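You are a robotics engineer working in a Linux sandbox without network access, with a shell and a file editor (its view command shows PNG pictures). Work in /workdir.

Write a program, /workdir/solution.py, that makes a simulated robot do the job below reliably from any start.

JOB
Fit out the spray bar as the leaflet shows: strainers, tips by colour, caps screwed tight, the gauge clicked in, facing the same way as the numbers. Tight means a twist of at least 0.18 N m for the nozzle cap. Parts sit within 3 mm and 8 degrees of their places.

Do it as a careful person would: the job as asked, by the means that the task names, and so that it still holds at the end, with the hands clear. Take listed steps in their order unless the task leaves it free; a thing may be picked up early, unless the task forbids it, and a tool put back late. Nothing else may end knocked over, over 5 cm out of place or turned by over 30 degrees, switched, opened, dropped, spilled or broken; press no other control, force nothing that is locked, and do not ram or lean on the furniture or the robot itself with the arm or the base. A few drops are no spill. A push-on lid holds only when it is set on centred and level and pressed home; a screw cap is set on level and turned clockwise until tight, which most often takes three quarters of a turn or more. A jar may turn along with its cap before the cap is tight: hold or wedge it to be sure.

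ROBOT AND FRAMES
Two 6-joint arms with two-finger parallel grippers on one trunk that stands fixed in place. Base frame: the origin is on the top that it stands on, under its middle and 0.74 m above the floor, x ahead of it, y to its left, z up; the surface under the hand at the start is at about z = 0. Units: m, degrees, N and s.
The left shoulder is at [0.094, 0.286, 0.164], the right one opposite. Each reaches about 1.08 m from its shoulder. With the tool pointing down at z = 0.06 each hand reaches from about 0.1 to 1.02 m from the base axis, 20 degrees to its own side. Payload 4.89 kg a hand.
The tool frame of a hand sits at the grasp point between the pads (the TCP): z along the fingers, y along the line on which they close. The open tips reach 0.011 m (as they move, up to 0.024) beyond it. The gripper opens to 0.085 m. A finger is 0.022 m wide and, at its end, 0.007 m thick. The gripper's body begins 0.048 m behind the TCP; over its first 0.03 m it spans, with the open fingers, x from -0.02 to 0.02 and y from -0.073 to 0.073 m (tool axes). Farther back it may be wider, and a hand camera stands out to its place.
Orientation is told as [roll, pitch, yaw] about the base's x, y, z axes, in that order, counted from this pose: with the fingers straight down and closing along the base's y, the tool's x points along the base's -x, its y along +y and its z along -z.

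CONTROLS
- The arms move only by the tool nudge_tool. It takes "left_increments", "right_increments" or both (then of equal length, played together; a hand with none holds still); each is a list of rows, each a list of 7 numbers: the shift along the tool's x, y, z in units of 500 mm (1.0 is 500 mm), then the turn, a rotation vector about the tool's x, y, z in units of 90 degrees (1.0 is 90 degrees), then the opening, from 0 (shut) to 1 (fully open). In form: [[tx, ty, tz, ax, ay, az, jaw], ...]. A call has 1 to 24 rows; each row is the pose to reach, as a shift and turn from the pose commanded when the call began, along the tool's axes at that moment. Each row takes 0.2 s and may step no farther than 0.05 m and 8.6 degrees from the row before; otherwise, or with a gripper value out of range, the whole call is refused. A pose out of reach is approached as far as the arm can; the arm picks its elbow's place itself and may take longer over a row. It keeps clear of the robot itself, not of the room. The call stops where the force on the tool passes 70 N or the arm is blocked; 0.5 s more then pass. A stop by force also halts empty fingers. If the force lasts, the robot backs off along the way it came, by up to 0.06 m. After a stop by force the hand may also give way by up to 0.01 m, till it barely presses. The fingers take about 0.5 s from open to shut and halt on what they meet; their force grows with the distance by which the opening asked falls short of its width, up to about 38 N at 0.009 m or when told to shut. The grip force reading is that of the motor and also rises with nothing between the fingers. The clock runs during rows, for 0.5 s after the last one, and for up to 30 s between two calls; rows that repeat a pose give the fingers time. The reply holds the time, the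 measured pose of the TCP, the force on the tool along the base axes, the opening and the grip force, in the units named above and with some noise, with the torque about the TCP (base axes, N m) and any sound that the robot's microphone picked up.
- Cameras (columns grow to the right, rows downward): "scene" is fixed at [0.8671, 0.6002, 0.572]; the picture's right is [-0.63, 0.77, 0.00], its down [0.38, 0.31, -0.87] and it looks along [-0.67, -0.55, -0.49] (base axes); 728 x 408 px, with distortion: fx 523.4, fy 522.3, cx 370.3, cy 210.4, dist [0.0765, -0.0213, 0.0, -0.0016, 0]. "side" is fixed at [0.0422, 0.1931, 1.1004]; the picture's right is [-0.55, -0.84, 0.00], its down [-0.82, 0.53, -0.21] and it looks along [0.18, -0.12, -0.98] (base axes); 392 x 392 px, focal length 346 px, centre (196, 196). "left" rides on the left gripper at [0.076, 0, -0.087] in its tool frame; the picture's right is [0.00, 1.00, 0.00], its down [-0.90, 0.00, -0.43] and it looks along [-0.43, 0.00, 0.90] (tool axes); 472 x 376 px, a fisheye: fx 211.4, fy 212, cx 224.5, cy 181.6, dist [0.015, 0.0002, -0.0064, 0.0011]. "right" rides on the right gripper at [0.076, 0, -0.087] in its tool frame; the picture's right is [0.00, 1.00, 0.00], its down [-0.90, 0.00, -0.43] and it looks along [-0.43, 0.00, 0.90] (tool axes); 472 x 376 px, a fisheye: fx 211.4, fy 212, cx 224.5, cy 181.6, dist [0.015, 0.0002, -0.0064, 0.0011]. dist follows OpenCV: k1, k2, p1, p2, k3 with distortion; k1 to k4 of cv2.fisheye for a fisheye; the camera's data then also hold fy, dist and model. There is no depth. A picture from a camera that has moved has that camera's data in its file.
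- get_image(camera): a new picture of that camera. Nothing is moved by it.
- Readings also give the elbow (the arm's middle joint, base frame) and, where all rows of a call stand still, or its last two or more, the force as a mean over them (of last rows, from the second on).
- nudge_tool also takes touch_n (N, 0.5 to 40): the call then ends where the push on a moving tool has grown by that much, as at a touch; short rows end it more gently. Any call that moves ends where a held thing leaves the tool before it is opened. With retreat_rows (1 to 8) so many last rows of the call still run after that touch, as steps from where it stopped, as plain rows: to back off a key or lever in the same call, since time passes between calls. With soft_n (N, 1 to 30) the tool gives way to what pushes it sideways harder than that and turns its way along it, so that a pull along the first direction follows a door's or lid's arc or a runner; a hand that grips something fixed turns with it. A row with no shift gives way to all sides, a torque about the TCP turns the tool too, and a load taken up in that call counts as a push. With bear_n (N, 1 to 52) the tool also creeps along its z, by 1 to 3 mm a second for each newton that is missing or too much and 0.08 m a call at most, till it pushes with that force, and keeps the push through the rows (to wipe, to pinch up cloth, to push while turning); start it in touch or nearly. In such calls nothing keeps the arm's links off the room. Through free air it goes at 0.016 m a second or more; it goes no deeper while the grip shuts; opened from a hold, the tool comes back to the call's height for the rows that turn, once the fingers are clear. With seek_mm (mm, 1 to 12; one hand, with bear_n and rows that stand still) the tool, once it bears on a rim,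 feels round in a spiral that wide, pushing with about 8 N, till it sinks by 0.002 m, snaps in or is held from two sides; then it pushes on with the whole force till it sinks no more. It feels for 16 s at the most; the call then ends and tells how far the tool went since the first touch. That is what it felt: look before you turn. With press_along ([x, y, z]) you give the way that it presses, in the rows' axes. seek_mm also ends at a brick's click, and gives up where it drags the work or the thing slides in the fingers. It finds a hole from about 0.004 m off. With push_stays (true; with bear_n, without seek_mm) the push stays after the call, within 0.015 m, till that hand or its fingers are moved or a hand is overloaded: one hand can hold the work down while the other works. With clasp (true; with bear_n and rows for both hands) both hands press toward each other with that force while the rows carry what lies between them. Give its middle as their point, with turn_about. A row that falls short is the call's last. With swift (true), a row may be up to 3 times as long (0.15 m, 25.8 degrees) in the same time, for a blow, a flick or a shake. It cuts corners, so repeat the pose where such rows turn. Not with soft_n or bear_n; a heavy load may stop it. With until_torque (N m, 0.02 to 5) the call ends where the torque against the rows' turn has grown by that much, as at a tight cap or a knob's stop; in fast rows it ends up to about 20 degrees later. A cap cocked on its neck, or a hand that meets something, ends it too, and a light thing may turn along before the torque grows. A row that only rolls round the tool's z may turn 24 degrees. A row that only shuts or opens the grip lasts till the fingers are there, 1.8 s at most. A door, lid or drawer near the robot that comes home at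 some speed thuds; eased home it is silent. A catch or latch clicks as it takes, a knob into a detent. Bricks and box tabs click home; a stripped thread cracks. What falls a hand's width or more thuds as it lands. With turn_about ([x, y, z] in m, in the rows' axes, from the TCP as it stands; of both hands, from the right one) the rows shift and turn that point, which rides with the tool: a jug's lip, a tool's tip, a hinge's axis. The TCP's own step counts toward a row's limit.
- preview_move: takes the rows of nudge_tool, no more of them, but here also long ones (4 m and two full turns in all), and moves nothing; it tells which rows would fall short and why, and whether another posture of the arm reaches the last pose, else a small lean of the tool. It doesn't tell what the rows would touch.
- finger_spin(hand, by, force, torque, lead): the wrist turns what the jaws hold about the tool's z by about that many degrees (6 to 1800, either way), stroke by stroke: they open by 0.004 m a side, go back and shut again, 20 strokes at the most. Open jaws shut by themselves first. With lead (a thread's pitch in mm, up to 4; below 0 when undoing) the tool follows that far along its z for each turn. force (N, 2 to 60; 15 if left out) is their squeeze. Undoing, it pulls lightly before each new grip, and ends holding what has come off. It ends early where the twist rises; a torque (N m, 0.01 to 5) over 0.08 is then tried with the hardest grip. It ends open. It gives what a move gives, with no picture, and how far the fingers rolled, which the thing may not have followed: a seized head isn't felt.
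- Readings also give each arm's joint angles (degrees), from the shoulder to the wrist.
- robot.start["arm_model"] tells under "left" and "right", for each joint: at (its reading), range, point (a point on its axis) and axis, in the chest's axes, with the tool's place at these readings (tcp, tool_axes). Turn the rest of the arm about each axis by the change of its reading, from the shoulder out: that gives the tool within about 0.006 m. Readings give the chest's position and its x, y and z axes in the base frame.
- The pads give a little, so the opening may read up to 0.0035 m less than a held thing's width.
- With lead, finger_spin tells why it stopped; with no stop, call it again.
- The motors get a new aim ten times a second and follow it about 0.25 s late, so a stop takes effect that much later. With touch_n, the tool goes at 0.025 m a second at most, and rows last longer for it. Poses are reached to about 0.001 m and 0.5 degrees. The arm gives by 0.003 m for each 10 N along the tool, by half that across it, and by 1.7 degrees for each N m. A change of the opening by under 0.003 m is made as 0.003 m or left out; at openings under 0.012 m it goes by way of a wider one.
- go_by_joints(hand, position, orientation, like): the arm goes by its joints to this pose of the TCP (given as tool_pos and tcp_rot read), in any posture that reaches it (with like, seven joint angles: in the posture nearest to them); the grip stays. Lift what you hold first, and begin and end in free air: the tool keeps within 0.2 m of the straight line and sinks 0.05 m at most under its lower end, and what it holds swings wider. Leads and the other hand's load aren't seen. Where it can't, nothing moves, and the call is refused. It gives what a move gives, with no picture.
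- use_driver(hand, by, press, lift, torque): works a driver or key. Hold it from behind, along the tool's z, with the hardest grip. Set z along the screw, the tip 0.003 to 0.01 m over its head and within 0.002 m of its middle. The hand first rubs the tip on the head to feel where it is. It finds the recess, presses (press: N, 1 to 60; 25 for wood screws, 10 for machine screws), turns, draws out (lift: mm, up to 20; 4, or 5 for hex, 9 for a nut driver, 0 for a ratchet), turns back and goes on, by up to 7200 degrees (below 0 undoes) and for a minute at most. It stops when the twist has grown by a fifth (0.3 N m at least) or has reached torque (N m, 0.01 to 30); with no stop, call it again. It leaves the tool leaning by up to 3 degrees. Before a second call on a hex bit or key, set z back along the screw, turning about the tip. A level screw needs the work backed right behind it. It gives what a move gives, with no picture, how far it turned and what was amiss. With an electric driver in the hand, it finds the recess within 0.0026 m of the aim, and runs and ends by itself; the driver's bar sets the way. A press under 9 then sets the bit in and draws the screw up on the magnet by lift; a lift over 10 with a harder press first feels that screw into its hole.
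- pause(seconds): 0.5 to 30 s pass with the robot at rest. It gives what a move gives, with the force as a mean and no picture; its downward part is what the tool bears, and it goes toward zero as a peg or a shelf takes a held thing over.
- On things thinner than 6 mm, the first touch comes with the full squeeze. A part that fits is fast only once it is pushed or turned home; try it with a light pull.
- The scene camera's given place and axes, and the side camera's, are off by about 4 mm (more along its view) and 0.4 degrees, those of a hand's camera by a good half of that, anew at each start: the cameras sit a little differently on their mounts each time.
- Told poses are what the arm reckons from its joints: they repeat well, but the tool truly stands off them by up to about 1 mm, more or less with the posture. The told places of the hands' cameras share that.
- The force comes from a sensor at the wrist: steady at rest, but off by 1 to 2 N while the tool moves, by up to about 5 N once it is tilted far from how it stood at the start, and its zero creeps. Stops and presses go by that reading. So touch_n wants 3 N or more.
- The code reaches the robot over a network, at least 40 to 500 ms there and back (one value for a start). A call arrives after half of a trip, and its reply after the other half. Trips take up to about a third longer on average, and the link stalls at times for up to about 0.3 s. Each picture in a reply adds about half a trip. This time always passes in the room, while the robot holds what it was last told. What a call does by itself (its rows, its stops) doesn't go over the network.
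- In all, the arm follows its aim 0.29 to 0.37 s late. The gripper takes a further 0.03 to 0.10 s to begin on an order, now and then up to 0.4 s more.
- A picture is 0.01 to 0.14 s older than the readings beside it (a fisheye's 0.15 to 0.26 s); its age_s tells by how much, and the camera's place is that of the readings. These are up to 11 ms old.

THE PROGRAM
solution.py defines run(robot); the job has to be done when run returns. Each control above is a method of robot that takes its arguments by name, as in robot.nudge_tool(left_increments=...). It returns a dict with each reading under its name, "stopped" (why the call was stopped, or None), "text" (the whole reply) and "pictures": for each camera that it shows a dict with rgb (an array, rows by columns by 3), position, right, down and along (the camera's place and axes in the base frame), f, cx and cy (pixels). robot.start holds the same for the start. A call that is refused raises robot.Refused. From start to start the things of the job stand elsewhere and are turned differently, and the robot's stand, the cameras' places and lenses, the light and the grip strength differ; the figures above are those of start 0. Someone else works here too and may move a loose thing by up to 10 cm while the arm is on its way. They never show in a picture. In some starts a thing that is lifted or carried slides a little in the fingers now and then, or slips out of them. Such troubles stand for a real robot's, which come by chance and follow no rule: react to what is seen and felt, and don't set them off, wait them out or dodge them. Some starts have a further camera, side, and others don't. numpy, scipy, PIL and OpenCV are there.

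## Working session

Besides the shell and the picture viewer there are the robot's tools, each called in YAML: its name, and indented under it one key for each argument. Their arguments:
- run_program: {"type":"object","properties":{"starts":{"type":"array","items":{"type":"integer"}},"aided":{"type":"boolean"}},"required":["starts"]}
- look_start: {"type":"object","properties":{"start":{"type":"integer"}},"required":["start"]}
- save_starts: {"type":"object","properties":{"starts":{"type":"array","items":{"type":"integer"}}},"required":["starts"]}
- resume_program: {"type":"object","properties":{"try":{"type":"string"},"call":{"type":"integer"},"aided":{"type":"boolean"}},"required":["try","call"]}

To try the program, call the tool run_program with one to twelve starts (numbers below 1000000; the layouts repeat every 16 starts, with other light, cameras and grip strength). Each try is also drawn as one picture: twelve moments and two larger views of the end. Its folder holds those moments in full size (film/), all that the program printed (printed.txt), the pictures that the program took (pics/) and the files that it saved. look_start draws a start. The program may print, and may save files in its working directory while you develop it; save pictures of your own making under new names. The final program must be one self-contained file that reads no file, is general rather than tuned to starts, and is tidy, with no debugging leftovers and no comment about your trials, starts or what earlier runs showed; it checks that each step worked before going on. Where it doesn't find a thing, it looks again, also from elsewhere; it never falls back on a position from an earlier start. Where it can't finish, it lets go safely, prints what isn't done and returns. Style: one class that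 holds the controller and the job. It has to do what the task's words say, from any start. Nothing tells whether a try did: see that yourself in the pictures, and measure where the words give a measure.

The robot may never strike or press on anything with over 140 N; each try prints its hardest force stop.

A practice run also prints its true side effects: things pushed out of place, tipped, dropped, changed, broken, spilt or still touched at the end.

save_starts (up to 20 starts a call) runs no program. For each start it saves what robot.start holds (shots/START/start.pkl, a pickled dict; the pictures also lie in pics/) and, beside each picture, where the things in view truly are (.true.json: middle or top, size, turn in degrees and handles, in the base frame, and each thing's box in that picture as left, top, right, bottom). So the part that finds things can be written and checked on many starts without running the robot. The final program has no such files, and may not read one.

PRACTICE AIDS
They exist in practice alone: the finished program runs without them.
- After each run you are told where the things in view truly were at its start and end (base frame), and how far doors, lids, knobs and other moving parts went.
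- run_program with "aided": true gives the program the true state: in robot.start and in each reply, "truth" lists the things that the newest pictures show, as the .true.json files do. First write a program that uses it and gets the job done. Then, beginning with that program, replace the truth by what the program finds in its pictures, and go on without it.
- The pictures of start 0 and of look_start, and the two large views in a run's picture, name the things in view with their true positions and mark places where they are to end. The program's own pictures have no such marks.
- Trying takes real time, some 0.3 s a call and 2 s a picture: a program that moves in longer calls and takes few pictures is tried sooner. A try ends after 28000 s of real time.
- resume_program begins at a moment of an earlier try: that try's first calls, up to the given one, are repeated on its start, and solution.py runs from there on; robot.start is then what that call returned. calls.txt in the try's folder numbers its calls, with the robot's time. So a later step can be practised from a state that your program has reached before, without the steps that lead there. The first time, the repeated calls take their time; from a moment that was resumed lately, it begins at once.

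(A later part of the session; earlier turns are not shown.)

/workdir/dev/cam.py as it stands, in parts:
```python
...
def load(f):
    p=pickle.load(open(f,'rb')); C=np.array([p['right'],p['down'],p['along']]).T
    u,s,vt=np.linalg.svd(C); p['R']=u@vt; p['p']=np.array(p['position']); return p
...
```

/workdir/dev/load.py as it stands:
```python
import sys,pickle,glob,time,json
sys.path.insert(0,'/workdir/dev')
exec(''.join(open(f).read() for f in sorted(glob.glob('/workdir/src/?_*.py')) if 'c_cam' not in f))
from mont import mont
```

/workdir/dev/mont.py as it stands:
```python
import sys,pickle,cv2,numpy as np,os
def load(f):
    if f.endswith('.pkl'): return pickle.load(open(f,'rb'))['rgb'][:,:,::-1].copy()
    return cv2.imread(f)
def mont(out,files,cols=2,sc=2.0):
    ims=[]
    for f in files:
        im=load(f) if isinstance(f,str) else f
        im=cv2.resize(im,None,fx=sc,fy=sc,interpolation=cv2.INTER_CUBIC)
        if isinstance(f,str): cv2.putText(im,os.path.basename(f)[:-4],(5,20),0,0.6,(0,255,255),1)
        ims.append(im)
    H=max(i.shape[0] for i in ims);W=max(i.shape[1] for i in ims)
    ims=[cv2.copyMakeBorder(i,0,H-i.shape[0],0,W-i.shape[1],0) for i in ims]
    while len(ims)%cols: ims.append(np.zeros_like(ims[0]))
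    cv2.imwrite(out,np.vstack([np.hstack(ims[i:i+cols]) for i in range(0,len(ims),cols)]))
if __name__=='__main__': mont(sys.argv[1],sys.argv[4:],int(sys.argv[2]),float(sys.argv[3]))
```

run_program:
  starts: [32,34,35,36,37,38,39,40,42,43,44,47]
  aided: true

```text
start 32: the program ran to its end; ended at 1635 s after 568 calls; force stops 0; side effects: none; picture: runs/014_start32/film.png
truly, at the start (base frame, m): nozzle strainer middle [0.185, 0.381, 0.012], turned -31.0 degrees; spray tip middle [0.345, 0.271, 0.018], turned -90.0 degrees; nozzle strainer middle [0.396, 0.356, 0.012], turned 11.0 degrees; spray tip middle [0.321, 0.422, 0.009], turned 70.0 degrees; nozzle strainer middle [0.156, 0.131, 0.012], turned 176.0 degrees; spray tip middle [0.42, 0.239, 0.012], turned 71.0 degrees; nozzle strainer middle [0.182, 0.234, 0.012], turned 30.0 degrees; spray tip middle [0.495, 0.237, 0.012], turned 176.0 degrees; nozzle cap middle [0.182, -0.168, 0.01], turned 21.0 degrees; nozzle cap middle [0.199, -0.384, 0.018], turned -96.0 degrees; nozzle cap middle [0.277, -0.344, 0.018], turned -85.0 degrees; nozzle cap middle [0.259, -0.403, 0.018], turned -74.0 degrees; pressure gauge middle [0.449, -0.082, 0.011], turned 140.0 degrees; leaflet middle [0.641, 0.008, 0.133], turned -89.0 degrees; blue gauge block middle [0.425, -0.32, 0.011], turned -90.0 degrees
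truly, at the end (base frame, m): nozzle strainer middle [0.3, -0.11, 0.066], turned 53.0 degrees; spray tip middle [0.3, 0.085, 0.084], turned 144.0 degrees; spray tip middle [0.3, 0.02, 0.084], turned -33.0 degrees; spray tip middle [0.3, -0.045, 0.084], turned -12.0 degrees; spray tip middle [0.3, -0.11, 0.084], turned -166.0 degrees; nozzle cap middle [0.3, -0.045, 0.074], turned 41.0 degrees; nozzle cap middle [0.3, 0.085, 0.074], turned 69.0 degrees; nozzle cap middle [0.3, 0.02, 0.074], turned 164.0 degrees; nozzle cap middle [-0.011, -0.062, 0.017], turned -32.0 degrees; pressure gauge middle [0.449, -0.083, 0.011], turned 140.0 degrees; black tip block middle [0.345, 0.295, 0.006], turned -90.0 degrees; white strainer block middle [0.255, 0.295, 0.007], turned -90.0 degrees
Stopped: the cap could not be fitted. Not done: cap 4, gauge.
left 2 setbacks 18

start 34: the program ran to its end; ended at 736 s after 308 calls; force stops 0; side effects: none; picture: runs/014_start34/film.png
truly, at the start (base frame, m): nozzle strainer middle [0.097, 0.239, 0.017], turned -56.0 degrees; spray tip middle [0.381, 0.15, 0.012], turned -75.0 degrees; nozzle strainer middle [0.123, 0.199, 0.017], turned -56.0 degrees; spray tip middle [0.227, 0.328, 0.012], turned -75.0 degrees; nozzle strainer middle [0.15, 0.159, 0.017], turned -56.0 degrees; spray tip middle [0.275, 0.095, 0.012], turned -76.0 degrees; nozzle strainer middle [0.2, 0.066, 0.008], turned -168.0 degrees; spray tip middle [0.356, 0.266, 0.012], turned 128.0 degrees; nozzle cap middle [0.363, -0.261, 0.01], turned -19.0 degrees; nozzle cap middle [0.171, -0.37, 0.018], turned 167.0 degrees; nozzle cap middle [0.239, -0.348, 0.018], turned -72.0 degrees; nozzle cap middle [0.478, -0.417, 0.01],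 turned 72.0 degrees; pressure gauge middle [0.434, -0.273, 0.011], turned 16.0 degrees; leaflet middle [0.596, -0.154, 0.133], turned -91.0 degrees; blue gauge block middle [0.375, -0.37, 0.011], turned -90.0 degrees
truly, at the end (base frame, m): nozzle strainer middle [0.25, -0.095, 0.066], turned -159.0 degrees; spray tip middle [0.381, 0.15, 0.012], turned -75.0 degrees; nozzle strainer middle [0.25, -0.03, 0.066], turned -90.0 degrees; spray tip middle [0.25, -0.03, 0.084], turned 15.0 degrees; nozzle strainer middle [0.25, 0.035, 0.066], turned 35.0 degrees; spray tip middle [0.275, 0.095, 0.012], turned -76.0 degrees; nozzle strainer middle [0.25, -0.16, 0.066], turned 124.0 degrees; spray tip middle [0.25, 0.034, 0.084], turned -173.0 degrees; nozzle cap middle [0.363, -0.261, 0.01], turned -19.0 degrees; nozzle cap middle [0.171, -0.37, 0.018], turned 167.0 degrees; nozzle cap middle [0.239, -0.348, 0.018], turned -72.0 degrees; nozzle cap middle [0.478, -0.417, 0.01], turned 72.0 degrees; pressure gauge middle [0.434, -0.273, 0.011], turned 16.0 degrees; blue gauge block middle [0.375, -0.37, 0.011], turned -90.0 degrees; white kitting board middle [0.206, -0.377, 0.006], turned -94.0 degrees; black tip block middle [0.295, 0.245, 0.006], turned -90.0 degrees
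Stopped: the green tip could not be fitted. Not done: green tip 3, red tip 4, cap 1, cap 2, cap 3, cap 4, gauge.
left 7 setbacks 13

start 35: the program ran to its end; ended at 1256 s after 460 calls; force stops 0; side effects: none; picture: runs/014_start35/film.png
truly, at the start (base frame, m): nozzle strainer middle [0.181, 0.359, 0.012], turned -4.0 degrees; spray tip middle [0.439, 0.236, 0.018], turned -91.0 degrees; nozzle strainer middle [0.276, 0.296, 0.017], turned -94.0 degrees; spray tip middle [0.475, 0.333, 0.011], turned 67.0 degrees; nozzle strainer middle [0.272, 0.248, 0.017], turned -94.0 degrees; spray tip middle [0.357, 0.178, 0.012], turned 11.0 degrees; nozzle strainer middle [0.113, 0.147, 0.012], turned 3.0 degrees; spray tip middle [0.356, 0.247, 0.012], turned 23.0 degrees; nozzle cap middle [0.262, -0.199, 0.01], turned 21.0 degrees; nozzle cap middle [0.05, -0.26, 0.01], turned 106.0 degrees; nozzle cap middle [0.326, -0.345, 0.018], turned 85.0 degrees; nozzle cap middle [0.189, -0.461, 0.01], turned 129.0 degrees; pressure gauge middle [0.433, -0.374, 0.035], turned 92.0 degrees; leaflet middle [0.596, -0.027, 0.133], turned -86.0 degrees; black tip block middle [0.439, 0.26, 0.006], turned -91.0 degrees; blue gauge block middle [0.425, -0.32, 0.011], turned -90.0 degrees
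truly, at the end (base frame, m): spray tip middle [0.3, 0.085, 0.084], turned 136.0 degrees; spray tip middle [0.3, 0.02, 0.084], turned -43.0 degrees; spray tip middle [0.3, -0.046, 0.084], turned -162.0 degrees; spray tip middle [0.3, -0.11, 0.084], turned 3.0 degrees; nozzle cap middle [0.3, -0.11, 0.074], turned 2.0 degrees; nozzle cap middle [0.3, -0.045, 0.074], turned -31.0 degrees; nozzle cap middle [0.3, 0.085, 0.074], turned -166.0 degrees; nozzle cap middle [0.3, 0.02, 0.074], turned 82.0 degrees; pressure gauge middle [0.37, 0.054, 0.011], turned 166.0 degrees; blue gauge block middle [0.425, -0.32, 0.011], turned -90.0 degrees; white kitting board middle [0.295, -0.32, 0.006], turned -90.0 degrees; black tip block middle [0.439, 0.26, 0.006], turned -91.0 degrees; white strainer block middle [0.274, 0.272, 0.007], turned -94.0 degrees
 ~~~~~~~~~~~~~~~^^^^^^^^^^^^^^^^^^^^
  File "solution.py", line 1293, in attempt
    self.insert(plan.hand, plan.goal, plan.put.axes)
    ~~~~~~~~~~~^^^^^^^^^^^^^^^^^^^^^^^^^^^^^^^^^^^^^
  File "solution.py", line 1426, in insert
    super().insert(hand, goal, like)
    ~~~~~~~~~~~~~~^^^^^^^^^^^^^^^^^^
  File "solution.py", line 1194, in insert
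    put, rise, slack = self.aim(hand, goal, like), kind.entry - kind.seat, kind.home - kind.seat
                                                                           ^^^^^^^^^
AttributeError: 'types.SimpleNamespace' object has no attribute 'home'

left 1 setbacks 4

start 36: the program ran to its end; ended at 2244 s after 738 calls; force stops 0; side effects: none; picture: runs/014_start36/film.png
truly, at the start (base frame, m): nozzle strainer middle [0.189, 0.394, 0.017], turned -68.0 degrees; spray tip middle [0.343, 0.198, 0.018], turned -51.0 degrees; nozzle strainer middle [0.208, 0.349, 0.017], turned -68.0 degrees; spray tip middle [0.324, 0.436, 0.012], turned 93.0 degrees; nozzle strainer middle [0.175, 0.293, 0.008], turned 143.0 degrees; spray tip middle [0.386, 0.076, 0.012], turned 179.0 degrees; nozzle strainer middle [0.18, 0.187, 0.012], turned -159.0 degrees; spray tip middle [0.508, 0.258, 0.012], turned 99.0 degrees; nozzle cap middle [0.233, -0.094, 0.01], turned 150.0 degrees; nozzle cap middle [0.283, -0.345, 0.018], turned 16.0 degrees; nozzle cap middle [0.247, -0.206, 0.01], turned -91.0 degrees; nozzle cap middle [0.344, -0.368, 0.018], turned 26.0 degrees; pressure gauge middle [0.474, -0.406, 0.011], turned 117.0 degrees; leaflet middle [0.593, -0.108, 0.133], turned -89.0 degrees; blue gauge block middle [0.425, -0.32, 0.011], turned -90.0 degrees; black tip block middle [0.339, 0.27, 0.006], turned -87.0 degrees
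truly, at the end (base frame, m): nozzle strainer middle [0.3, -0.045, 0.066], turned 91.0 degrees; spray tip middle [0.3, -0.11, 0.084], turned 87.0 degrees; nozzle strainer middle [0.3, 0.085, 0.066], turned -1.0 degrees; spray tip middle [0.3, 0.02, 0.084], turned 48.0 degrees; nozzle strainer middle [0.3, -0.11, 0.066], turned -71.0 degrees; spray tip middle [0.299, -0.045, 0.084], turned 153.0 degrees; nozzle strainer middle [0.3, 0.02, 0.066], turned -104.0 degrees; spray tip middle [0.3, 0.085, 0.084], turned 112.0 degrees; nozzle cap middle [0.3, 0.085, 0.074], turned 90.0 degrees; nozzle cap middle [0.3, -0.11, 0.074], turned 148.0 degrees; nozzle cap middle [0.3, 0.02, 0.074], turned 161.0 degrees; nozzle cap middle [0.3, -0.045, 0.074], turned -75.0 degrees; pressure gauge middle [0.409, -0.201, 0.011], turned -179.0 degrees; blue gauge block middle [0.425, -0.32, 0.011], turned -90.0 degrees; white kitting board middle [0.296, -0.345, 0.006], turned -102.0 degrees; leaflet middle [0.479, 0.208, 0.133], turned -89.0 degrees
 ~~~~~~~~~~~~~~~^^^^^^^^^^^^^^^^^^^^
  File "solution.py", line 1293, in attempt
    self.insert(plan.hand, plan.goal, plan.put.axes)
    ~~~~~~~~~~~^^^^^^^^^^^^^^^^^^^^^^^^^^^^^^^^^^^^^
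  File "solution.py", line 1426, in insert
    super().insert(hand, goal, like)
    ~~~~~~~~~~~~~~^^^^^^^^^^^^^^^^^^
  File "solution.py", line 1194, in insert
    put, rise, slack = self.aim(hand, goal, like), kind.entry - kind.seat, kind.home - kind.seat
                                                                           ^^^^^^^^^
AttributeError: 'types.SimpleNamespace' object has no attribute 'home'

left 1 setbacks 11

start 37: the program ran to its end; ended at 1169 s after 380 calls; force stops 0; side effects: none; picture: runs/014_start37/film.png
truly, at the start (base frame, m): nozzle strainer middle [0.301, 0.429, 0.012], turned -154.0 degrees; spray tip middle [0.278, 0.175, 0.012], turned -33.0 degrees; nozzle strainer middle [0.277, 0.225, 0.012], turned 97.0 degrees; spray tip middle [0.532, 0.358, 0.012], turned -78.0 degrees; nozzle strainer middle [0.16, 0.247, 0.017], turned -68.0 degrees; spray tip middle [0.424, 0.225, 0.012], turned 74.0 degrees; nozzle strainer middle [0.178, 0.202, 0.017], turned -68.0 degrees; spray tip middle [0.542, 0.271, 0.012], turned -39.0 degrees; nozzle cap middle [0.201, -0.289, 0.018], turned -117.0 degrees; nozzle cap middle [0.181, -0.364, 0.018], turned 69.0 degrees; nozzle cap middle [0.288, -0.265, 0.01], turned 21.0 degrees; nozzle cap middle [0.414, -0.431, 0.01], turned -103.0 degrees; pressure gauge middle [0.557, -0.336, 0.011], turned 125.0 degrees; leaflet middle [0.583, 0.014, 0.133], turned -83.0 degrees; blue gauge block middle [0.425, -0.32, 0.011], turned -90.0 degrees; black tip block middle [0.345, 0.295, 0.006], turned -90.0 degrees
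truly, at the end (base frame, m): nozzle strainer middle [0.3, -0.046, 0.066], turned -81.0 degrees; spray tip middle [0.3, 0.085, 0.084], turned 71.0 degrees; spray tip middle [0.3, 0.02, 0.084], turned -154.0 degrees; nozzle strainer middle [0.3, 0.02, 0.066], turned -129.0 degrees; spray tip middle [0.3, -0.046, 0.084], turned 118.0 degrees; nozzle strainer middle [0.3, 0.085, 0.066], turned -70.0 degrees; spray tip middle [0.301, -0.11, 0.084], turned 126.0 degrees; nozzle cap middle [0.3, 0.085, 0.074], turned -138.0 degrees; nozzle cap middle [0.3, 0.02, 0.074], turned -112.0 degrees; nozzle cap middle [0.3, -0.11, 0.074], turned 47.0 degrees; nozzle cap middle [0.3, -0.045, 0.074], turned -64.0 degrees; pressure gauge middle [0.4, -0.065, 0.011], turned -179.0 degrees; blue gauge block middle [0.425, -0.32, 0.011], turned -90.0 degrees; black tip block middle [0.345, 0.295, 0.006], turned -90.0 degrees; white kitting board middle [0.215, -0.331, 0.006], turned -117.0 degrees
~~~~~~^^^^^^^^^^^^^^^^^^^^
  File "solution.py", line 1293, in attempt
    self.insert(plan.hand, plan.goal, plan.put.axes)
    ~~~~~~~~~~~^^^^^^^^^^^^^^^^^^^^^^^^^^^^^^^^^^^^^
  File "solution.py", line 1424, in insert
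    try: super().insert(hand, goal, like)
         ~~~~~~~~~~~~~~^^^^^^^^^^^^^^^^^^
  File "solution.py", line 1194, in insert
    put, rise, slack = self.aim(hand, goal, like), kind.entry - kind.seat, kind.home - kind.seat
                                                                           ^^^^^^^^^
AttributeError: 'types.SimpleNamespace' object has no attribute 'home'

left 1 setbacks 3

start 38: the program ran to its end; ended at 1173 s after 489 calls; force stops 0; side effects: none; picture: runs/014_start38/film.png
truly, at the start (base frame, m): nozzle strainer middle [0.211, 0.419, 0.012], turned -94.0 degrees; spray tip middle [0.345, 0.271, 0.018], turned -90.0 degrees; nozzle strainer middle [0.154, 0.332, 0.012], turned -170.0 degrees; spray tip middle [0.497, 0.351, 0.012], turned -175.0 degrees; nozzle strainer middle [0.255, 0.271, 0.017], turned -90.0 degrees; spray tip middle [0.345, 0.223, 0.018], turned -90.0 degrees; nozzle strainer middle [0.032, 0.135, 0.012], turned -19.0 degrees; spray tip middle [0.399, 0.296, 0.012], turned -25.0 degrees; nozzle cap middle [0.129, -0.23, 0.018], turned -27.0 degrees; nozzle cap middle [0.183, -0.382, 0.01], turned -63.0 degrees; nozzle cap middle [0.242, -0.217, 0.018], turned 121.0 degrees; nozzle cap middle [0.362, -0.407, 0.01], turned 86.0 degrees; pressure gauge middle [0.334, -0.318, 0.011], turned 144.0 degrees; leaflet middle [0.569, -0.082, 0.133], turned -90.0 degrees; blue gauge block middle [0.395, -0.252, 0.011], turned -70.0 degrees; black tip block middle [0.345, 0.295, 0.006], turned -90.0 degrees
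truly, at the end (base frame, m): nozzle strainer middle [0.247, -0.044, 0.009], turned -157.0 degrees; spray tip middle [0.299, 0.085, 0.084], turned -153.0 degrees; nozzle strainer middle [0.301, 0.02, 0.066], turned 120.0 degrees; spray tip middle [0.301, 0.02, 0.084], turned 4.0 degrees; nozzle strainer middle [0.3, 0.085, 0.066], turned -46.0 degrees; spray tip middle [0.332, 0.182, 0.009], turned -173.0 degrees; nozzle strainer middle [0.3, -0.11, 0.066], turned -92.0 degrees; spray tip middle [0.399, 0.296, 0.012], turned -25.0 degrees; nozzle cap middle [0.129, -0.23, 0.018], turned -27.0 degrees; nozzle cap middle [0.183, -0.382, 0.01], turned -63.0 degrees; nozzle cap middle [0.242, -0.217, 0.018], turned 121.0 degrees; nozzle cap middle [0.362, -0.407, 0.01], turned 86.0 degrees; pressure gauge middle [0.334, -0.318, 0.011], turned 144.0 degrees; black tip block middle [0.345, 0.295, 0.006], turned -90.0 degrees; blue gauge block middle [0.395, -0.252, 0.011], turned -70.0 degrees; white strainer block middle [0.255, 0.295, 0.007], turned -90.0 degrees
Stopped: the green tip could not be fitted. Not done: green tip 3, red tip 4, cap 1, cap 2, cap 3, cap 4, gauge.
left 7 setbacks 17

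start 39: the program ran to its end; ended at 787 s after 359 calls; force stops 0; side effects: none; picture: runs/014_start39/film.png
truly, at the start (base frame, m): nozzle strainer middle [0.182, 0.319, 0.012], turned -113.0 degrees; spray tip middle [0.168, 0.044, 0.012], turned 176.0 degrees; nozzle strainer middle [0.14, 0.109, 0.012], turned 156.0 degrees; spray tip middle [0.243, 0.331, 0.012], turned 119.0 degrees; nozzle strainer middle [0.154, 0.198, 0.012], turned -85.0 degrees; spray tip middle [0.32, 0.106, 0.009], turned -91.0 degrees; nozzle strainer middle [0.129, 0.021, 0.012], turned -5.0 degrees; spray tip middle [0.417, 0.207, 0.009], turned 88.0 degrees; nozzle cap middle [0.075, -0.263, 0.01], turned -57.0 degrees; nozzle cap middle [0.273, -0.439, 0.018], turned -75.0 degrees; nozzle cap middle [0.336, -0.413, 0.018], turned -65.0 degrees; nozzle cap middle [0.362, -0.548, 0.01], turned 155.0 degrees; pressure gauge middle [0.539, -0.324, 0.011], turned -90.0 degrees; leaflet middle [0.582, -0.063, 0.133], turned -83.0 degrees; black tip block middle [0.359, 0.201, 0.006], turned -84.0 degrees; blue gauge block middle [0.425, -0.42, 0.011], turned -90.0 degrees
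truly, at the end (base frame, m): nozzle strainer middle [0.301, -0.145, 0.066], turned -146.0 degrees; spray tip middle [0.3, -0.015, 0.084], turned -65.0 degrees; nozzle strainer middle [0.3, -0.015, 0.066], turned 63.0 degrees; spray tip middle [0.3, -0.08, 0.084], turned -89.0 degrees; nozzle strainer middle [0.3, -0.08, 0.066], turned 142.0 degrees; spray tip middle [0.32, 0.106, 0.009], turned -91.0 degrees; nozzle strainer middle [0.3, -0.21, 0.066], turned 98.0 degrees; spray tip middle [0.417, 0.207, 0.009], turned 88.0 degrees; nozzle cap middle [0.075, -0.263, 0.01], turned -57.0 degrees; nozzle cap middle [0.273, -0.439, 0.018], turned -75.0 degrees; nozzle cap middle [0.336, -0.413, 0.018], turned -65.0 degrees; nozzle cap middle [0.362, -0.548, 0.01], turned 155.0 degrees; pressure gauge middle [0.539, -0.324, 0.011], turned -90.0 degrees; blue gauge block middle [0.425, -0.42, 0.011], turned -90.0 degrees; white kitting board middle [0.301, -0.406, 0.006], turned -86.0 degrees
Stopped: the green tip could not be fitted. Not done: green tip 3, red tip 4, cap 1, cap 2, cap 3, cap 4, gauge.
left 7 setbacks 14

start 40: the program ran to its end; ended at 1128 s after 366 calls; force stops 0; side effects: none; picture: runs/014_start40/film.png
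truly, at the start (base frame, m): nozzle strainer middle [0.23, 0.435, 0.012], turned 106.0 degrees; spray tip middle [0.424, 0.256, 0.012], turned 7.0 degrees; nozzle strainer middle [0.195, 0.229, 0.012], turned -72.0 degrees; spray tip middle [0.522, 0.31, 0.012], turned -25.0 degrees; nozzle strainer middle [0.255, 0.271, 0.017], turned -90.0 degrees; spray tip middle [0.409, 0.084, 0.012], turned -44.0 degrees; nozzle strainer middle [0.118, 0.073, 0.012], turned 54.0 degrees; spray tip middle [0.414, 0.332, 0.012], turned -66.0 degrees; nozzle cap middle [0.098, -0.23, 0.01], turned -54.0 degrees; nozzle cap middle [0.317, -0.46, 0.01], turned -135.0 degrees; nozzle cap middle [0.305, -0.274, 0.018], turned -41.0 degrees; nozzle cap middle [0.326, -0.351, 0.018], turned -57.0 degrees; pressure gauge middle [0.409, -0.181, 0.011], turned 99.0 degrees; blue gauge block middle [0.425, -0.32, 0.011], turned -90.0 degrees; leaflet middle [0.578, 0.011, 0.133], turned -87.0 degrees; black tip block middle [0.345, 0.295, 0.006], turned -90.0 degrees
truly, at the end (base frame, m): nozzle strainer middle [0.3, -0.11, 0.066], turned -120.0 degrees; spray tip middle [0.3, -0.11, 0.084], turned -144.0 degrees; nozzle strainer middle [0.3, 0.02, 0.066], turned -177.0 degrees; spray tip middle [0.3, 0.02, 0.084], turned -175.0 degrees; nozzle strainer middle [0.3, 0.085, 0.066], turned -47.0 degrees; spray tip middle [0.301, -0.045, 0.084], turned -164.0 degrees; nozzle strainer middle [0.3, -0.045, 0.066], turned -65.0 degrees; spray tip middle [0.299, 0.085, 0.084], turned -82.0 degrees; nozzle cap middle [0.3, 0.02, 0.074], turned 164.0 degrees; nozzle cap middle [0.3, -0.11, 0.074], turned -89.0 degrees; nozzle cap middle [0.3, 0.085, 0.074], turned -42.0 degrees; nozzle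 cap middle [0.3, -0.045, 0.074], turned 41.0 degrees; pressure gauge middle [0.18, -0.091, 0.011], turned -180.0 degrees; blue gauge block middle [0.425, -0.32, 0.011], turned -90.0 degrees; black tip block middle [0.345, 0.295, 0.006], turned -90.0 degrees; white kitting board middle [0.295, -0.32, 0.006], turned -90.0 degrees
 ~~~~~~~~~~~~~~~^^^^^^^^^^^^^^^^^^^^
  File "solution.py", line 1293, in attempt
    self.insert(plan.hand, plan.goal, plan.put.axes)
    ~~~~~~~~~~~^^^^^^^^^^^^^^^^^^^^^^^^^^^^^^^^^^^^^
  File "solution.py", line 1426, in insert
    super().insert(hand, goal, like)
    ~~~~~~~~~~~~~~^^^^^^^^^^^^^^^^^^
  File "solution.py", line 1194, in insert
    put, rise, slack = self.aim(hand, goal, like), kind.entry - kind.seat, kind.home - kind.seat
                                                                           ^^^^^^^^^
AttributeError: 'types.SimpleNamespace' object has no attribute 'home'

left 1 setbacks 1

start 42: the program ran to its end; ended at 1172 s after 371 calls; force stops 0; side effects: none; picture: runs/014_start42/film.png
truly, at the start (base frame, m): nozzle strainer middle [0.237, 0.4, 0.012], turned 81.0 degrees; spray tip middle [0.44, 0.253, 0.012], turned -30.0 degrees; nozzle strainer middle [0.259, 0.306, 0.012], turned -111.0 degrees; spray tip middle [0.294, 0.397, 0.012], turned 79.0 degrees; nozzle strainer middle [0.144, 0.204, 0.017], turned -83.0 degrees; spray tip middle [0.392, 0.134, 0.012], turned 82.0 degrees; nozzle strainer middle [0.239, 0.164, 0.012], turned -84.0 degrees; spray tip middle [0.41, 0.315, 0.012], turned -130.0 degrees; nozzle cap middle [0.102, -0.195, 0.01], turned -18.0 degrees; nozzle cap middle [0.167, -0.344, 0.01], turned -54.0 degrees; nozzle cap middle [0.328, -0.262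, 0.01], turned 85.0 degrees; nozzle cap middle [0.334, -0.381, 0.018], turned -58.0 degrees; pressure gauge middle [0.406, -0.193, 0.011], turned 42.0 degrees; leaflet middle [0.612, 0.04, 0.133], turned -92.0 degrees; black tip block middle [0.345, 0.295, 0.006], turned -90.0 degrees; blue gauge block middle [0.425, -0.32, 0.011], turned -90.0 degrees
truly, at the end (base frame, m): nozzle strainer middle [0.3, -0.045, 0.066], turned -44.0 degrees; spray tip middle [0.3, -0.11, 0.084], turned 30.0 degrees; nozzle strainer middle [0.3, -0.11, 0.066], turned 176.0 degrees; spray tip middle [0.3, 0.02, 0.084], turned -86.0 degrees; spray tip middle [0.3, -0.045, 0.084], turned -99.0 degrees; nozzle strainer middle [0.3, 0.085, 0.066], turned -57.0 degrees; spray tip middle [0.3, 0.084, 0.084], turned -70.0 degrees; nozzle cap middle [0.3, 0.02, 0.074], turned -101.0 degrees; nozzle cap middle [0.3, 0.085, 0.074], turned -162.0 degrees; nozzle cap middle [0.3, -0.11, 0.074], turned -44.0 degrees; nozzle cap middle [0.3, -0.045, 0.074], turned -156.0 degrees; pressure gauge middle [0.41, -0.071, 0.011], turned -180.0 degrees; blue gauge block middle [0.425, -0.32, 0.011], turned -90.0 degrees; white kitting board middle [0.304, -0.349, 0.006], turned -91.0 degrees; black tip block middle [0.345, 0.295, 0.006], turned -90.0 degrees
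 ~~~~~~~~~~~~~~~^^^^^^^^^^^^^^^^^^^^
  File "solution.py", line 1293, in attempt
    self.insert(plan.hand, plan.goal, plan.put.axes)
    ~~~~~~~~~~~^^^^^^^^^^^^^^^^^^^^^^^^^^^^^^^^^^^^^
  File "solution.py", line 1426, in insert
    super().insert(hand, goal, like)
    ~~~~~~~~~~~~~~^^^^^^^^^^^^^^^^^^
  File "solution.py", line 1194, in insert
    put, rise, slack = self.aim(hand, goal, like), kind.entry - kind.seat, kind.home - kind.seat
                                                                           ^^^^^^^^^
AttributeError: 'types.SimpleNamespace' object has no attribute 'home'

left 1 setbacks 2

start 43: the program ran to its end; ended at 1186 s after 407 calls; force stops 0; side effects: none; picture: runs/014_start43/film.png
truly, at the start (base frame, m): nozzle strainer middle [0.405, 0.411, 0.012], turned -143.0 degrees; spray tip middle [0.41, 0.232, 0.009], turned 91.0 degrees; nozzle strainer middle [0.167, 0.153, 0.017], turned -97.0 degrees; spray tip middle [0.442, 0.333, 0.012], turned 145.0 degrees; nozzle strainer middle [0.215, 0.111, 0.008], turned 100.0 degrees; spray tip middle [0.371, 0.111, 0.012], turned 136.0 degrees; nozzle strainer middle [0.252, 0.17, 0.012], turned -61.0 degrees; spray tip middle [0.492, 0.267, 0.012], turned -34.0 degrees; nozzle cap middle [0.22, -0.332, 0.018], turned 8.0 degrees; nozzle cap middle [0.332, -0.501, 0.01], turned -129.0 degrees; nozzle cap middle [0.403, -0.268, 0.01], turned 50.0 degrees; nozzle cap middle [0.269, -0.384, 0.018], turned -71.0 degrees; pressure gauge middle [0.548, -0.31, 0.011], turned -39.0 degrees; leaflet middle [0.532, -0.006, 0.133], turned -88.0 degrees; blue gauge block middle [0.425, -0.37, 0.011], turned -90.0 degrees; black tip block middle [0.36, 0.267,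 0.006], turned -93.0 degrees
truly, at the end (base frame, m): nozzle strainer middle [0.3, -0.03, 0.066], turned -83.0 degrees; spray tip middle [0.3, -0.16, 0.084], turned -15.0 degrees; nozzle strainer middle [0.3, 0.035, 0.066], turned -8.0 degrees; spray tip middle [0.299, -0.03, 0.084], turned 145.0 degrees; nozzle strainer middle [0.3, -0.16, 0.066], turned -30.0 degrees; spray tip middle [0.3, -0.095, 0.084], turned -164.0 degrees; nozzle strainer middle [0.3, -0.095, 0.066], turned -30.0 degrees; spray tip middle [0.3, 0.035, 0.084], turned -108.0 degrees; nozzle cap middle [0.3, 0.035, 0.074], turned -5.0 degrees; nozzle cap middle [0.3, -0.095, 0.074], turned -162.0 degrees; nozzle cap middle [0.3, -0.16, 0.074], turned 74.0 degrees; nozzle cap middle [0.3, -0.03, 0.074], turned 13.0 degrees; pressure gauge middle [0.181, -0.142, 0.011], turned 180.0 degrees; blue gauge block middle [0.425, -0.37, 0.011], turned -90.0 degrees; white kitting board middle [0.246, -0.346, 0.006], turned -104.0 degrees; black tip block middle [0.36, 0.267, 0.006], turned -93.0 degrees
~~~~~~^^^^^^^^^^^^^^^^^^^^
  File "solution.py", line 1293, in attempt
    self.insert(plan.hand, plan.goal, plan.put.axes)
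    ~~~~~~~~~~~^^^^^^^^^^^^^^^^^^^^^^^^^^^^^^^^^^^^^
  File "solution.py", line 1424, in insert
    try: super().insert(hand, goal, like)
         ~~~~~~~~~~~~~~^^^^^^^^^^^^^^^^^^
  File "solution.py", line 1194, in insert
    put, rise, slack = self.aim(hand, goal, like), kind.entry - kind.seat, kind.home - kind.seat
                                                                           ^^^^^^^^^
AttributeError: 'types.SimpleNamespace' object has no attribute 'home'

left 1 setbacks 4

start 44: the program ran to its end; ended at 1304 s after 452 calls; force stops 0; side effects: none; picture: runs/014_start44/film.png
truly, at the start (base frame, m): nozzle strainer middle [0.357, 0.436, 0.012], turned 116.0 degrees; spray tip middle [0.453, 0.159, 0.018], turned -98.0 degrees; nozzle strainer middle [0.209, 0.33, 0.012], turned -91.0 degrees; spray tip middle [0.383, 0.388, 0.012], turned 83.0 degrees; nozzle strainer middle [0.2, 0.272, 0.012], turned 17.0 degrees; spray tip middle [0.333, 0.21, 0.012], turned -76.0 degrees; nozzle strainer middle [0.255, 0.223, 0.017], turned -90.0 degrees; spray tip middle [0.358, 0.326, 0.012], turned 158.0 degrees; nozzle cap middle [0.207, -0.241, 0.018], turned -39.0 degrees; nozzle cap middle [0.148, -0.305, 0.018], turned -93.0 degrees; nozzle cap middle [0.407, -0.165, 0.01], turned -108.0 degrees; nozzle cap middle [0.208, -0.32, 0.018], turned -71.0 degrees; pressure gauge middle [0.434, -0.459, 0.011], turned -15.0 degrees; leaflet middle [0.625, -0.057, 0.133], turned -94.0 degrees; blue gauge block middle [0.425, -0.32, 0.011], turned -90.0 degrees; black tip block middle [0.456, 0.183, 0.006], turned -98.0 degrees
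truly, at the end (base frame, m): nozzle strainer middle [0.3, -0.045, 0.066], turned 134.0 degrees; spray tip middle [0.301, 0.085, 0.084], turned 156.0 degrees; nozzle strainer middle [0.301, 0.085, 0.066], turned -154.0 degrees; spray tip middle [0.3, 0.02, 0.084], turned 19.0 degrees; nozzle strainer middle [0.3, 0.02, 0.066], turned 62.0 degrees; spray tip middle [0.3, -0.045, 0.084], turned -64.0 degrees; nozzle strainer middle [0.3, -0.11, 0.066], turned -90.0 degrees; spray tip middle [0.3, -0.11, 0.084], turned -173.0 degrees; nozzle cap middle [0.3, 0.02, 0.074], turned -103.0 degrees; nozzle cap middle [0.3, -0.045, 0.074], turned -143.0 degrees; nozzle cap middle [0.3, 0.085, 0.074], turned -169.0 degrees; nozzle cap middle [0.3, -0.11, 0.074], turned -32.0 degrees; pressure gauge middle [0.41, -0.063, 0.011], turned -180.0 degrees; blue gauge block middle [0.425, -0.32, 0.011], turned -90.0 degrees; white strainer block middle [0.255, 0.295, 0.007], turned -90.0 degrees
 ~~~~~~~~~~~~~~~^^^^^^^^^^^^^^^^^^^^
  File "solution.py", line 1293, in attempt
    self.insert(plan.hand, plan.goal, plan.put.axes)
    ~~~~~~~~~~~^^^^^^^^^^^^^^^^^^^^^^^^^^^^^^^^^^^^^
  File "solution.py", line 1426, in insert
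    super().insert(hand, goal, like)
    ~~~~~~~~~~~~~~^^^^^^^^^^^^^^^^^^
  File "solution.py", line 1194, in insert
    put, rise, slack = self.aim(hand, goal, like), kind.entry - kind.seat, kind.home - kind.seat
                                                                           ^^^^^^^^^
AttributeError: 'types.SimpleNamespace' object has no attribute 'home'

left 1 setbacks 6

start 47: the program ran to its end; ended at 1439 s after 520 calls; force stops 0; side effects: none; picture: runs/014_start47/film.png
truly, at the start (base frame, m): nozzle strainer middle [0.201, 0.405, 0.012], turned 150.0 degrees; spray tip middle [0.394, 0.265, 0.012], turned 176.0 degrees; nozzle strainer middle [0.167, 0.308, 0.012], turned -73.0 degrees; spray tip middle [0.421, 0.386, 0.012], turned -103.0 degrees; nozzle strainer middle [0.184, 0.259, 0.012], turned 64.0 degrees; spray tip middle [0.333, 0.121, 0.012], turned -28.0 degrees; nozzle strainer middle [0.195, 0.079, 0.012], turned 39.0 degrees; spray tip middle [0.403, 0.335, 0.012], turned -110.0 degrees; nozzle cap middle [0.14, -0.199, 0.01], turned -153.0 degrees; nozzle cap middle [0.049, -0.189, 0.01], turned -11.0 degrees; nozzle cap middle [0.374, -0.093, 0.01], turned 50.0 degrees; nozzle cap middle [0.326, -0.351, 0.018], turned -57.0 degrees; pressure gauge middle [0.438, -0.276, 0.011], turned 32.0 degrees; leaflet middle [0.569, 0.044, 0.133], turned -106.0 degrees; black tip block middle [0.345, 0.295, 0.006], turned -90.0 degrees; white strainer block middle [0.255, 0.295, 0.007], turned -90.0 degrees
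truly, at the end (base frame, m): nozzle strainer middle [0.3, -0.045, 0.066], turned 1.0 degrees; spray tip middle [0.3, -0.111, 0.084], turned -137.0 degrees; nozzle strainer middle [0.3, 0.019, 0.066], turned -88.0 degrees; spray tip middle [0.3, 0.019, 0.084], turned -100.0 degrees; nozzle strainer middle [0.3, -0.11, 0.066], turned -166.0 degrees; spray tip middle [0.3, -0.044, 0.084], turned -14.0 degrees; nozzle strainer middle [0.3, 0.085, 0.066], turned 12.0 degrees; spray tip middle [0.3, 0.085, 0.084], turned 159.0 degrees; nozzle cap middle [0.3, 0.085, 0.074], turned 122.0 degrees; nozzle cap middle [0.3, 0.02, 0.074], turned -2.0 degrees; nozzle cap middle [0.3, -0.11, 0.074], turned 135.0 degrees; nozzle cap middle [0.3, -0.045, 0.074], turned 58.0 degrees; pressure gauge middle [0.186, 0.131, 0.011], turned 1.0 degrees; blue gauge block middle [0.449, -0.353, 0.011], turned -81.0 degrees; black tip block middle [0.345, 0.295, 0.006], turned -90.0 degrees; white kitting board middle [0.295, -0.32, 0.006], turned -90.0 degrees
~~~~~~^^^^^^^^^^^^^^^^^^^^
  File "solution.py", line 1293, in attempt
    self.insert(plan.hand, plan.goal, plan.put.axes)
    ~~~~~~~~~~~^^^^^^^^^^^^^^^^^^^^^^^^^^^^^^^^^^^^^
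  File "solution.py", line 1424, in insert
    try: super().insert(hand, goal, like)
         ~~~~~~~~~~~~~~^^^^^^^^^^^^^^^^^^
  File "solution.py", line 1194, in insert
    put, rise, slack = self.aim(hand, goal, like), kind.entry - kind.seat, kind.home - kind.seat
                                                                           ^^^^^^^^^
AttributeError: 'types.SimpleNamespace' object has no attribute 'home'

left 1 setbacks 6
```

```bash
cd /workdir && for s in 32 34 35 36 37 38 39 40 42 43 44 47; do echo == $s; grep -E "SETBACK|DROP|COCK" runs/014_start$s/log.txt | grep -v "for a test" | cut -c1-100 | uniq -f2 -c| head -24; done
```

```text
== 32
      1   160 c85 !! SETBACK the fingers missed the strainer
      1   377 c187   DROP at (348.4 53.5 148.7)
      1   566 c276   DROP at (328.3 11.1 175.0)
      1   880 c321 !! SETBACK the cap doesn't screw down
      1  1134 c374   DROP at (307.7 -353.6 109.2)
      1  1186 c401 !! SETBACK the fingers missed the cap
      1  1365 c447 !! SETBACK the left hand fell short of its aim
      3  1371 c452 !! SETBACK no grip reaches the cap
      2  1434 c480 !! SETBACK the cap isn't where it was seen
      4  1556 c534 !! SETBACK no grip reaches the cap
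      1  1628 c565 !! SETBACK the cap isn't where it was seen
      1  1632 c566 !! SETBACK a pose is out of reach
== 34
      1   150 c64   DROP at (138.6 146.7 115.7)
      4   450 c192 !! SETBACK no grip reaches the green tip
      8   527 c223 !! SETBACK the fingers met something on their way to the green tip
== 35
      1   303 c144 !! SETBACK the yellow tip doesn't go in
      1   437 c213   DROP at (368.0 138.6 112.3)
      1   731 c322   DROP at (211.9 -457.8 72.1)
      1   917 c373   DROP at (131.3 -138.7 118.5)
== 36
      1   168 c68   DROP at (242.5 384.4 87.5)
      1   233 c94 !! SETBACK the strainer slipped out of the fingers
      1   503 c199   DROP at (355.7 144.3 122.8)
      1   598 c231 !! SETBACK the red tip doesn't go in
      2   654 c254 !! SETBACK the fingers missed the red tip
      1   825 c334   DROP at (384.8 65.3 87.1)
      1  1129 c456   DROP at (203.2 154.2 85.8)
      1  1389 c547   COCK
      1  1444 c549 !! SETBACK the cap doesn't screw down
      1  1647 c597   DROP at (372.7 -25.4 174.2)
      1  2002 c677   DROP at (365.9 -45.8 106.2)
== 37
      1    95 c43   DROP at (285.1 201.4 97.6)
      1   650 c263 !! SETBACK the cap doesn't go in
      1  1011 c353 !! SETBACK the cap isn't seated
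== 38
      1   169 c66   DROP at (372.1 268.2 132.9)
      1   362 c155   DROP at (488.0 312.6 90.2)
      1   409 c175 !! SETBACK the fingers missed the yellow tip
      1   470 c197 !! SETBACK the yellow tip doesn't go in
      1   522 c219 !! SETBACK the fingers missed the yellow tip
      1   714 c302   DROP at (343.6 154.9 139.1)
     10   772 c326 !! SETBACK the fingers met something on their way to the green tip
      1  1158 c484 !! SETBACK the green tip isn't seen clearly
== 39
      1   270 c134 !! SETBACK the yellow tip isn't where it was seen
      1   364 c173 !! SETBACK the fingers missed the yellow tip
     12   455 c215 !! SETBACK the fingers met something on their way to the green tip
== 40
      1   464 c222   COCK
      1   518 c224 !! SETBACK the cap doesn't screw down
== 42
      1   602 c233   DROP at (183.1 -74.0 126.7)
      1   800 c283   DROP at (345.0 -349.1 92.0)
== 43
      2   209 c112 !! SETBACK the fingers missed the red tip
      1   425 c230 !! SETBACK the red tip isn't seated
      1   539 c266   COCK
      1   592 c268 !! SETBACK the cap doesn't screw down
== 44
      1    52 c21   DROP at (295.3 179.6 130.9)
      1   242 c114 !! SETBACK the fingers missed the strainer
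      1   382 c181   DROP at (324.7 117.3 151.3)
      1   423 c200 !! SETBACK the fingers missed the yellow tip
      1   622 c297   DROP at (167.4 -296.8 86.2)
      1   955 c373 !! SETBACK the right hand fell short of its aim
== 47
      1    50 c21   DROP at (215.6 87.9 103.8)
      1   136 c64   DROP at (202.2 241.8 89.0)
      1   390 c192   DROP at (420.5 295.6 100.9)
      1   551 c276   DROP at (402.0 206.0 95.8)
      1   739 c352   COCK
      1   794 c354 !! SETBACK the cap doesn't screw down
      1  1242 c462   DROP at (365.2 -87.0 91.4)
```

View /workdir/runs/014_start36/film.png

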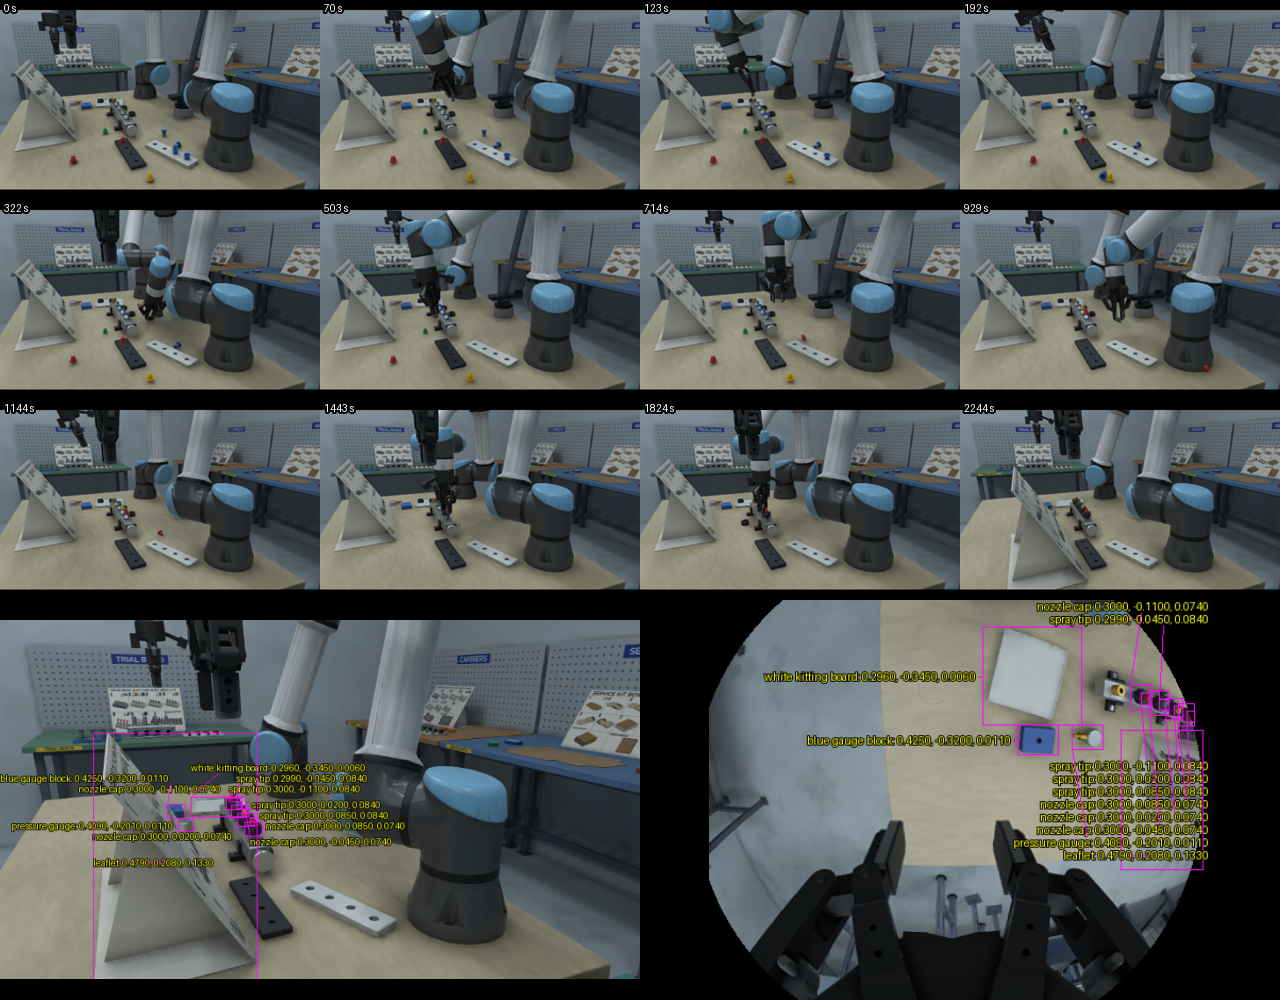

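```bash
cd /workdir && python3 - <<'E'
import pickle,glob,types,sys
exec(open('dev/load.py').read())
for s in (36,47,32):
  last=None
  for f in sorted(glob.glob(f'runs/014_start{s}/p*.pk')):
    d=pickle.load(open(f,'rb'))
    for t in d['truth']:
        if t['name']=='leaflet' and t['centre']!=last: last=t['centre']; print(s,f[-7:],t['centre'],t['yaw'])
  print(f)
E
tail -32 runs/014_start36/log.txt | grep -v '^  *\(File\|~\|super\|self\|put\)' | cut -c1-200; ls runs/014_start36 | grep -v pk; ls runs/014_start36/film; tail -5 runs/014_start36/calls.txt | cut -c1-200
```

```text
36 p001.pk [0.593, -0.108, 0.133] -89.0
runs/014_start36/p172.pk
47 p002.pk [0.569, 0.044, 0.133] -106.0
runs/014_start47/p124.pk
32 p002.pk [0.641, 0.008, 0.133] -89.0
runs/014_start32/p162.pk
 2206 c726   locate gauge (474.3 -406.9 10.9) t90 h26 m0.98 TRUE-est (-0.3 0.9 0.1) t90 y117
 2206 c726   dial [ 0.  0. -1.] True
 2206 c726   plan right c7.0(1.8 3.5 1.6) lean-40 w40 tilt 50>57 
 2216 c729   closed op 38.9 off (0.3 -0.6 -0.1)
 2224 c732     >  the right wrist leant on something, up to 13 N F [1.3, 0.2, 1.0] op 0.0389
 2231 c734     > stopped in row 11 (right hand): TOUCH on  F [0.6, -0.1, 2.8] op 0.0389
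 2234 c734   lowered short 2.2 F [0.6, -0.1, 2.8]
 2244 c738 Traceback (most recent call last):
    try: job.run()
    if self.attempt(kind, seat, number):
    return super().attempt(kind, seat, number)
                                                                           ^^^^^^^^^
AttributeError: 'types.SimpleNamespace' object has no attribute 'home'

 2244 c738 END real 2885 left 1
calls.txt
film
film.png
log.txt
pics
printed.txt
solution.py
00_0s.png
01_70s.png
02_123s.png
03_192s.png
04_322s.png
05_503s.png
06_714s.png
07_929s.png
08_1144s.png
09_1443s.png
10_1824s.png
11_2244s.png
734 2233.7 s nudge_tool
735 2235.4 s nudge_tool
736 2237.7 s nudge_tool
737 2240.0 s nudge_tool
738 2243.6 s nudge_tool
```

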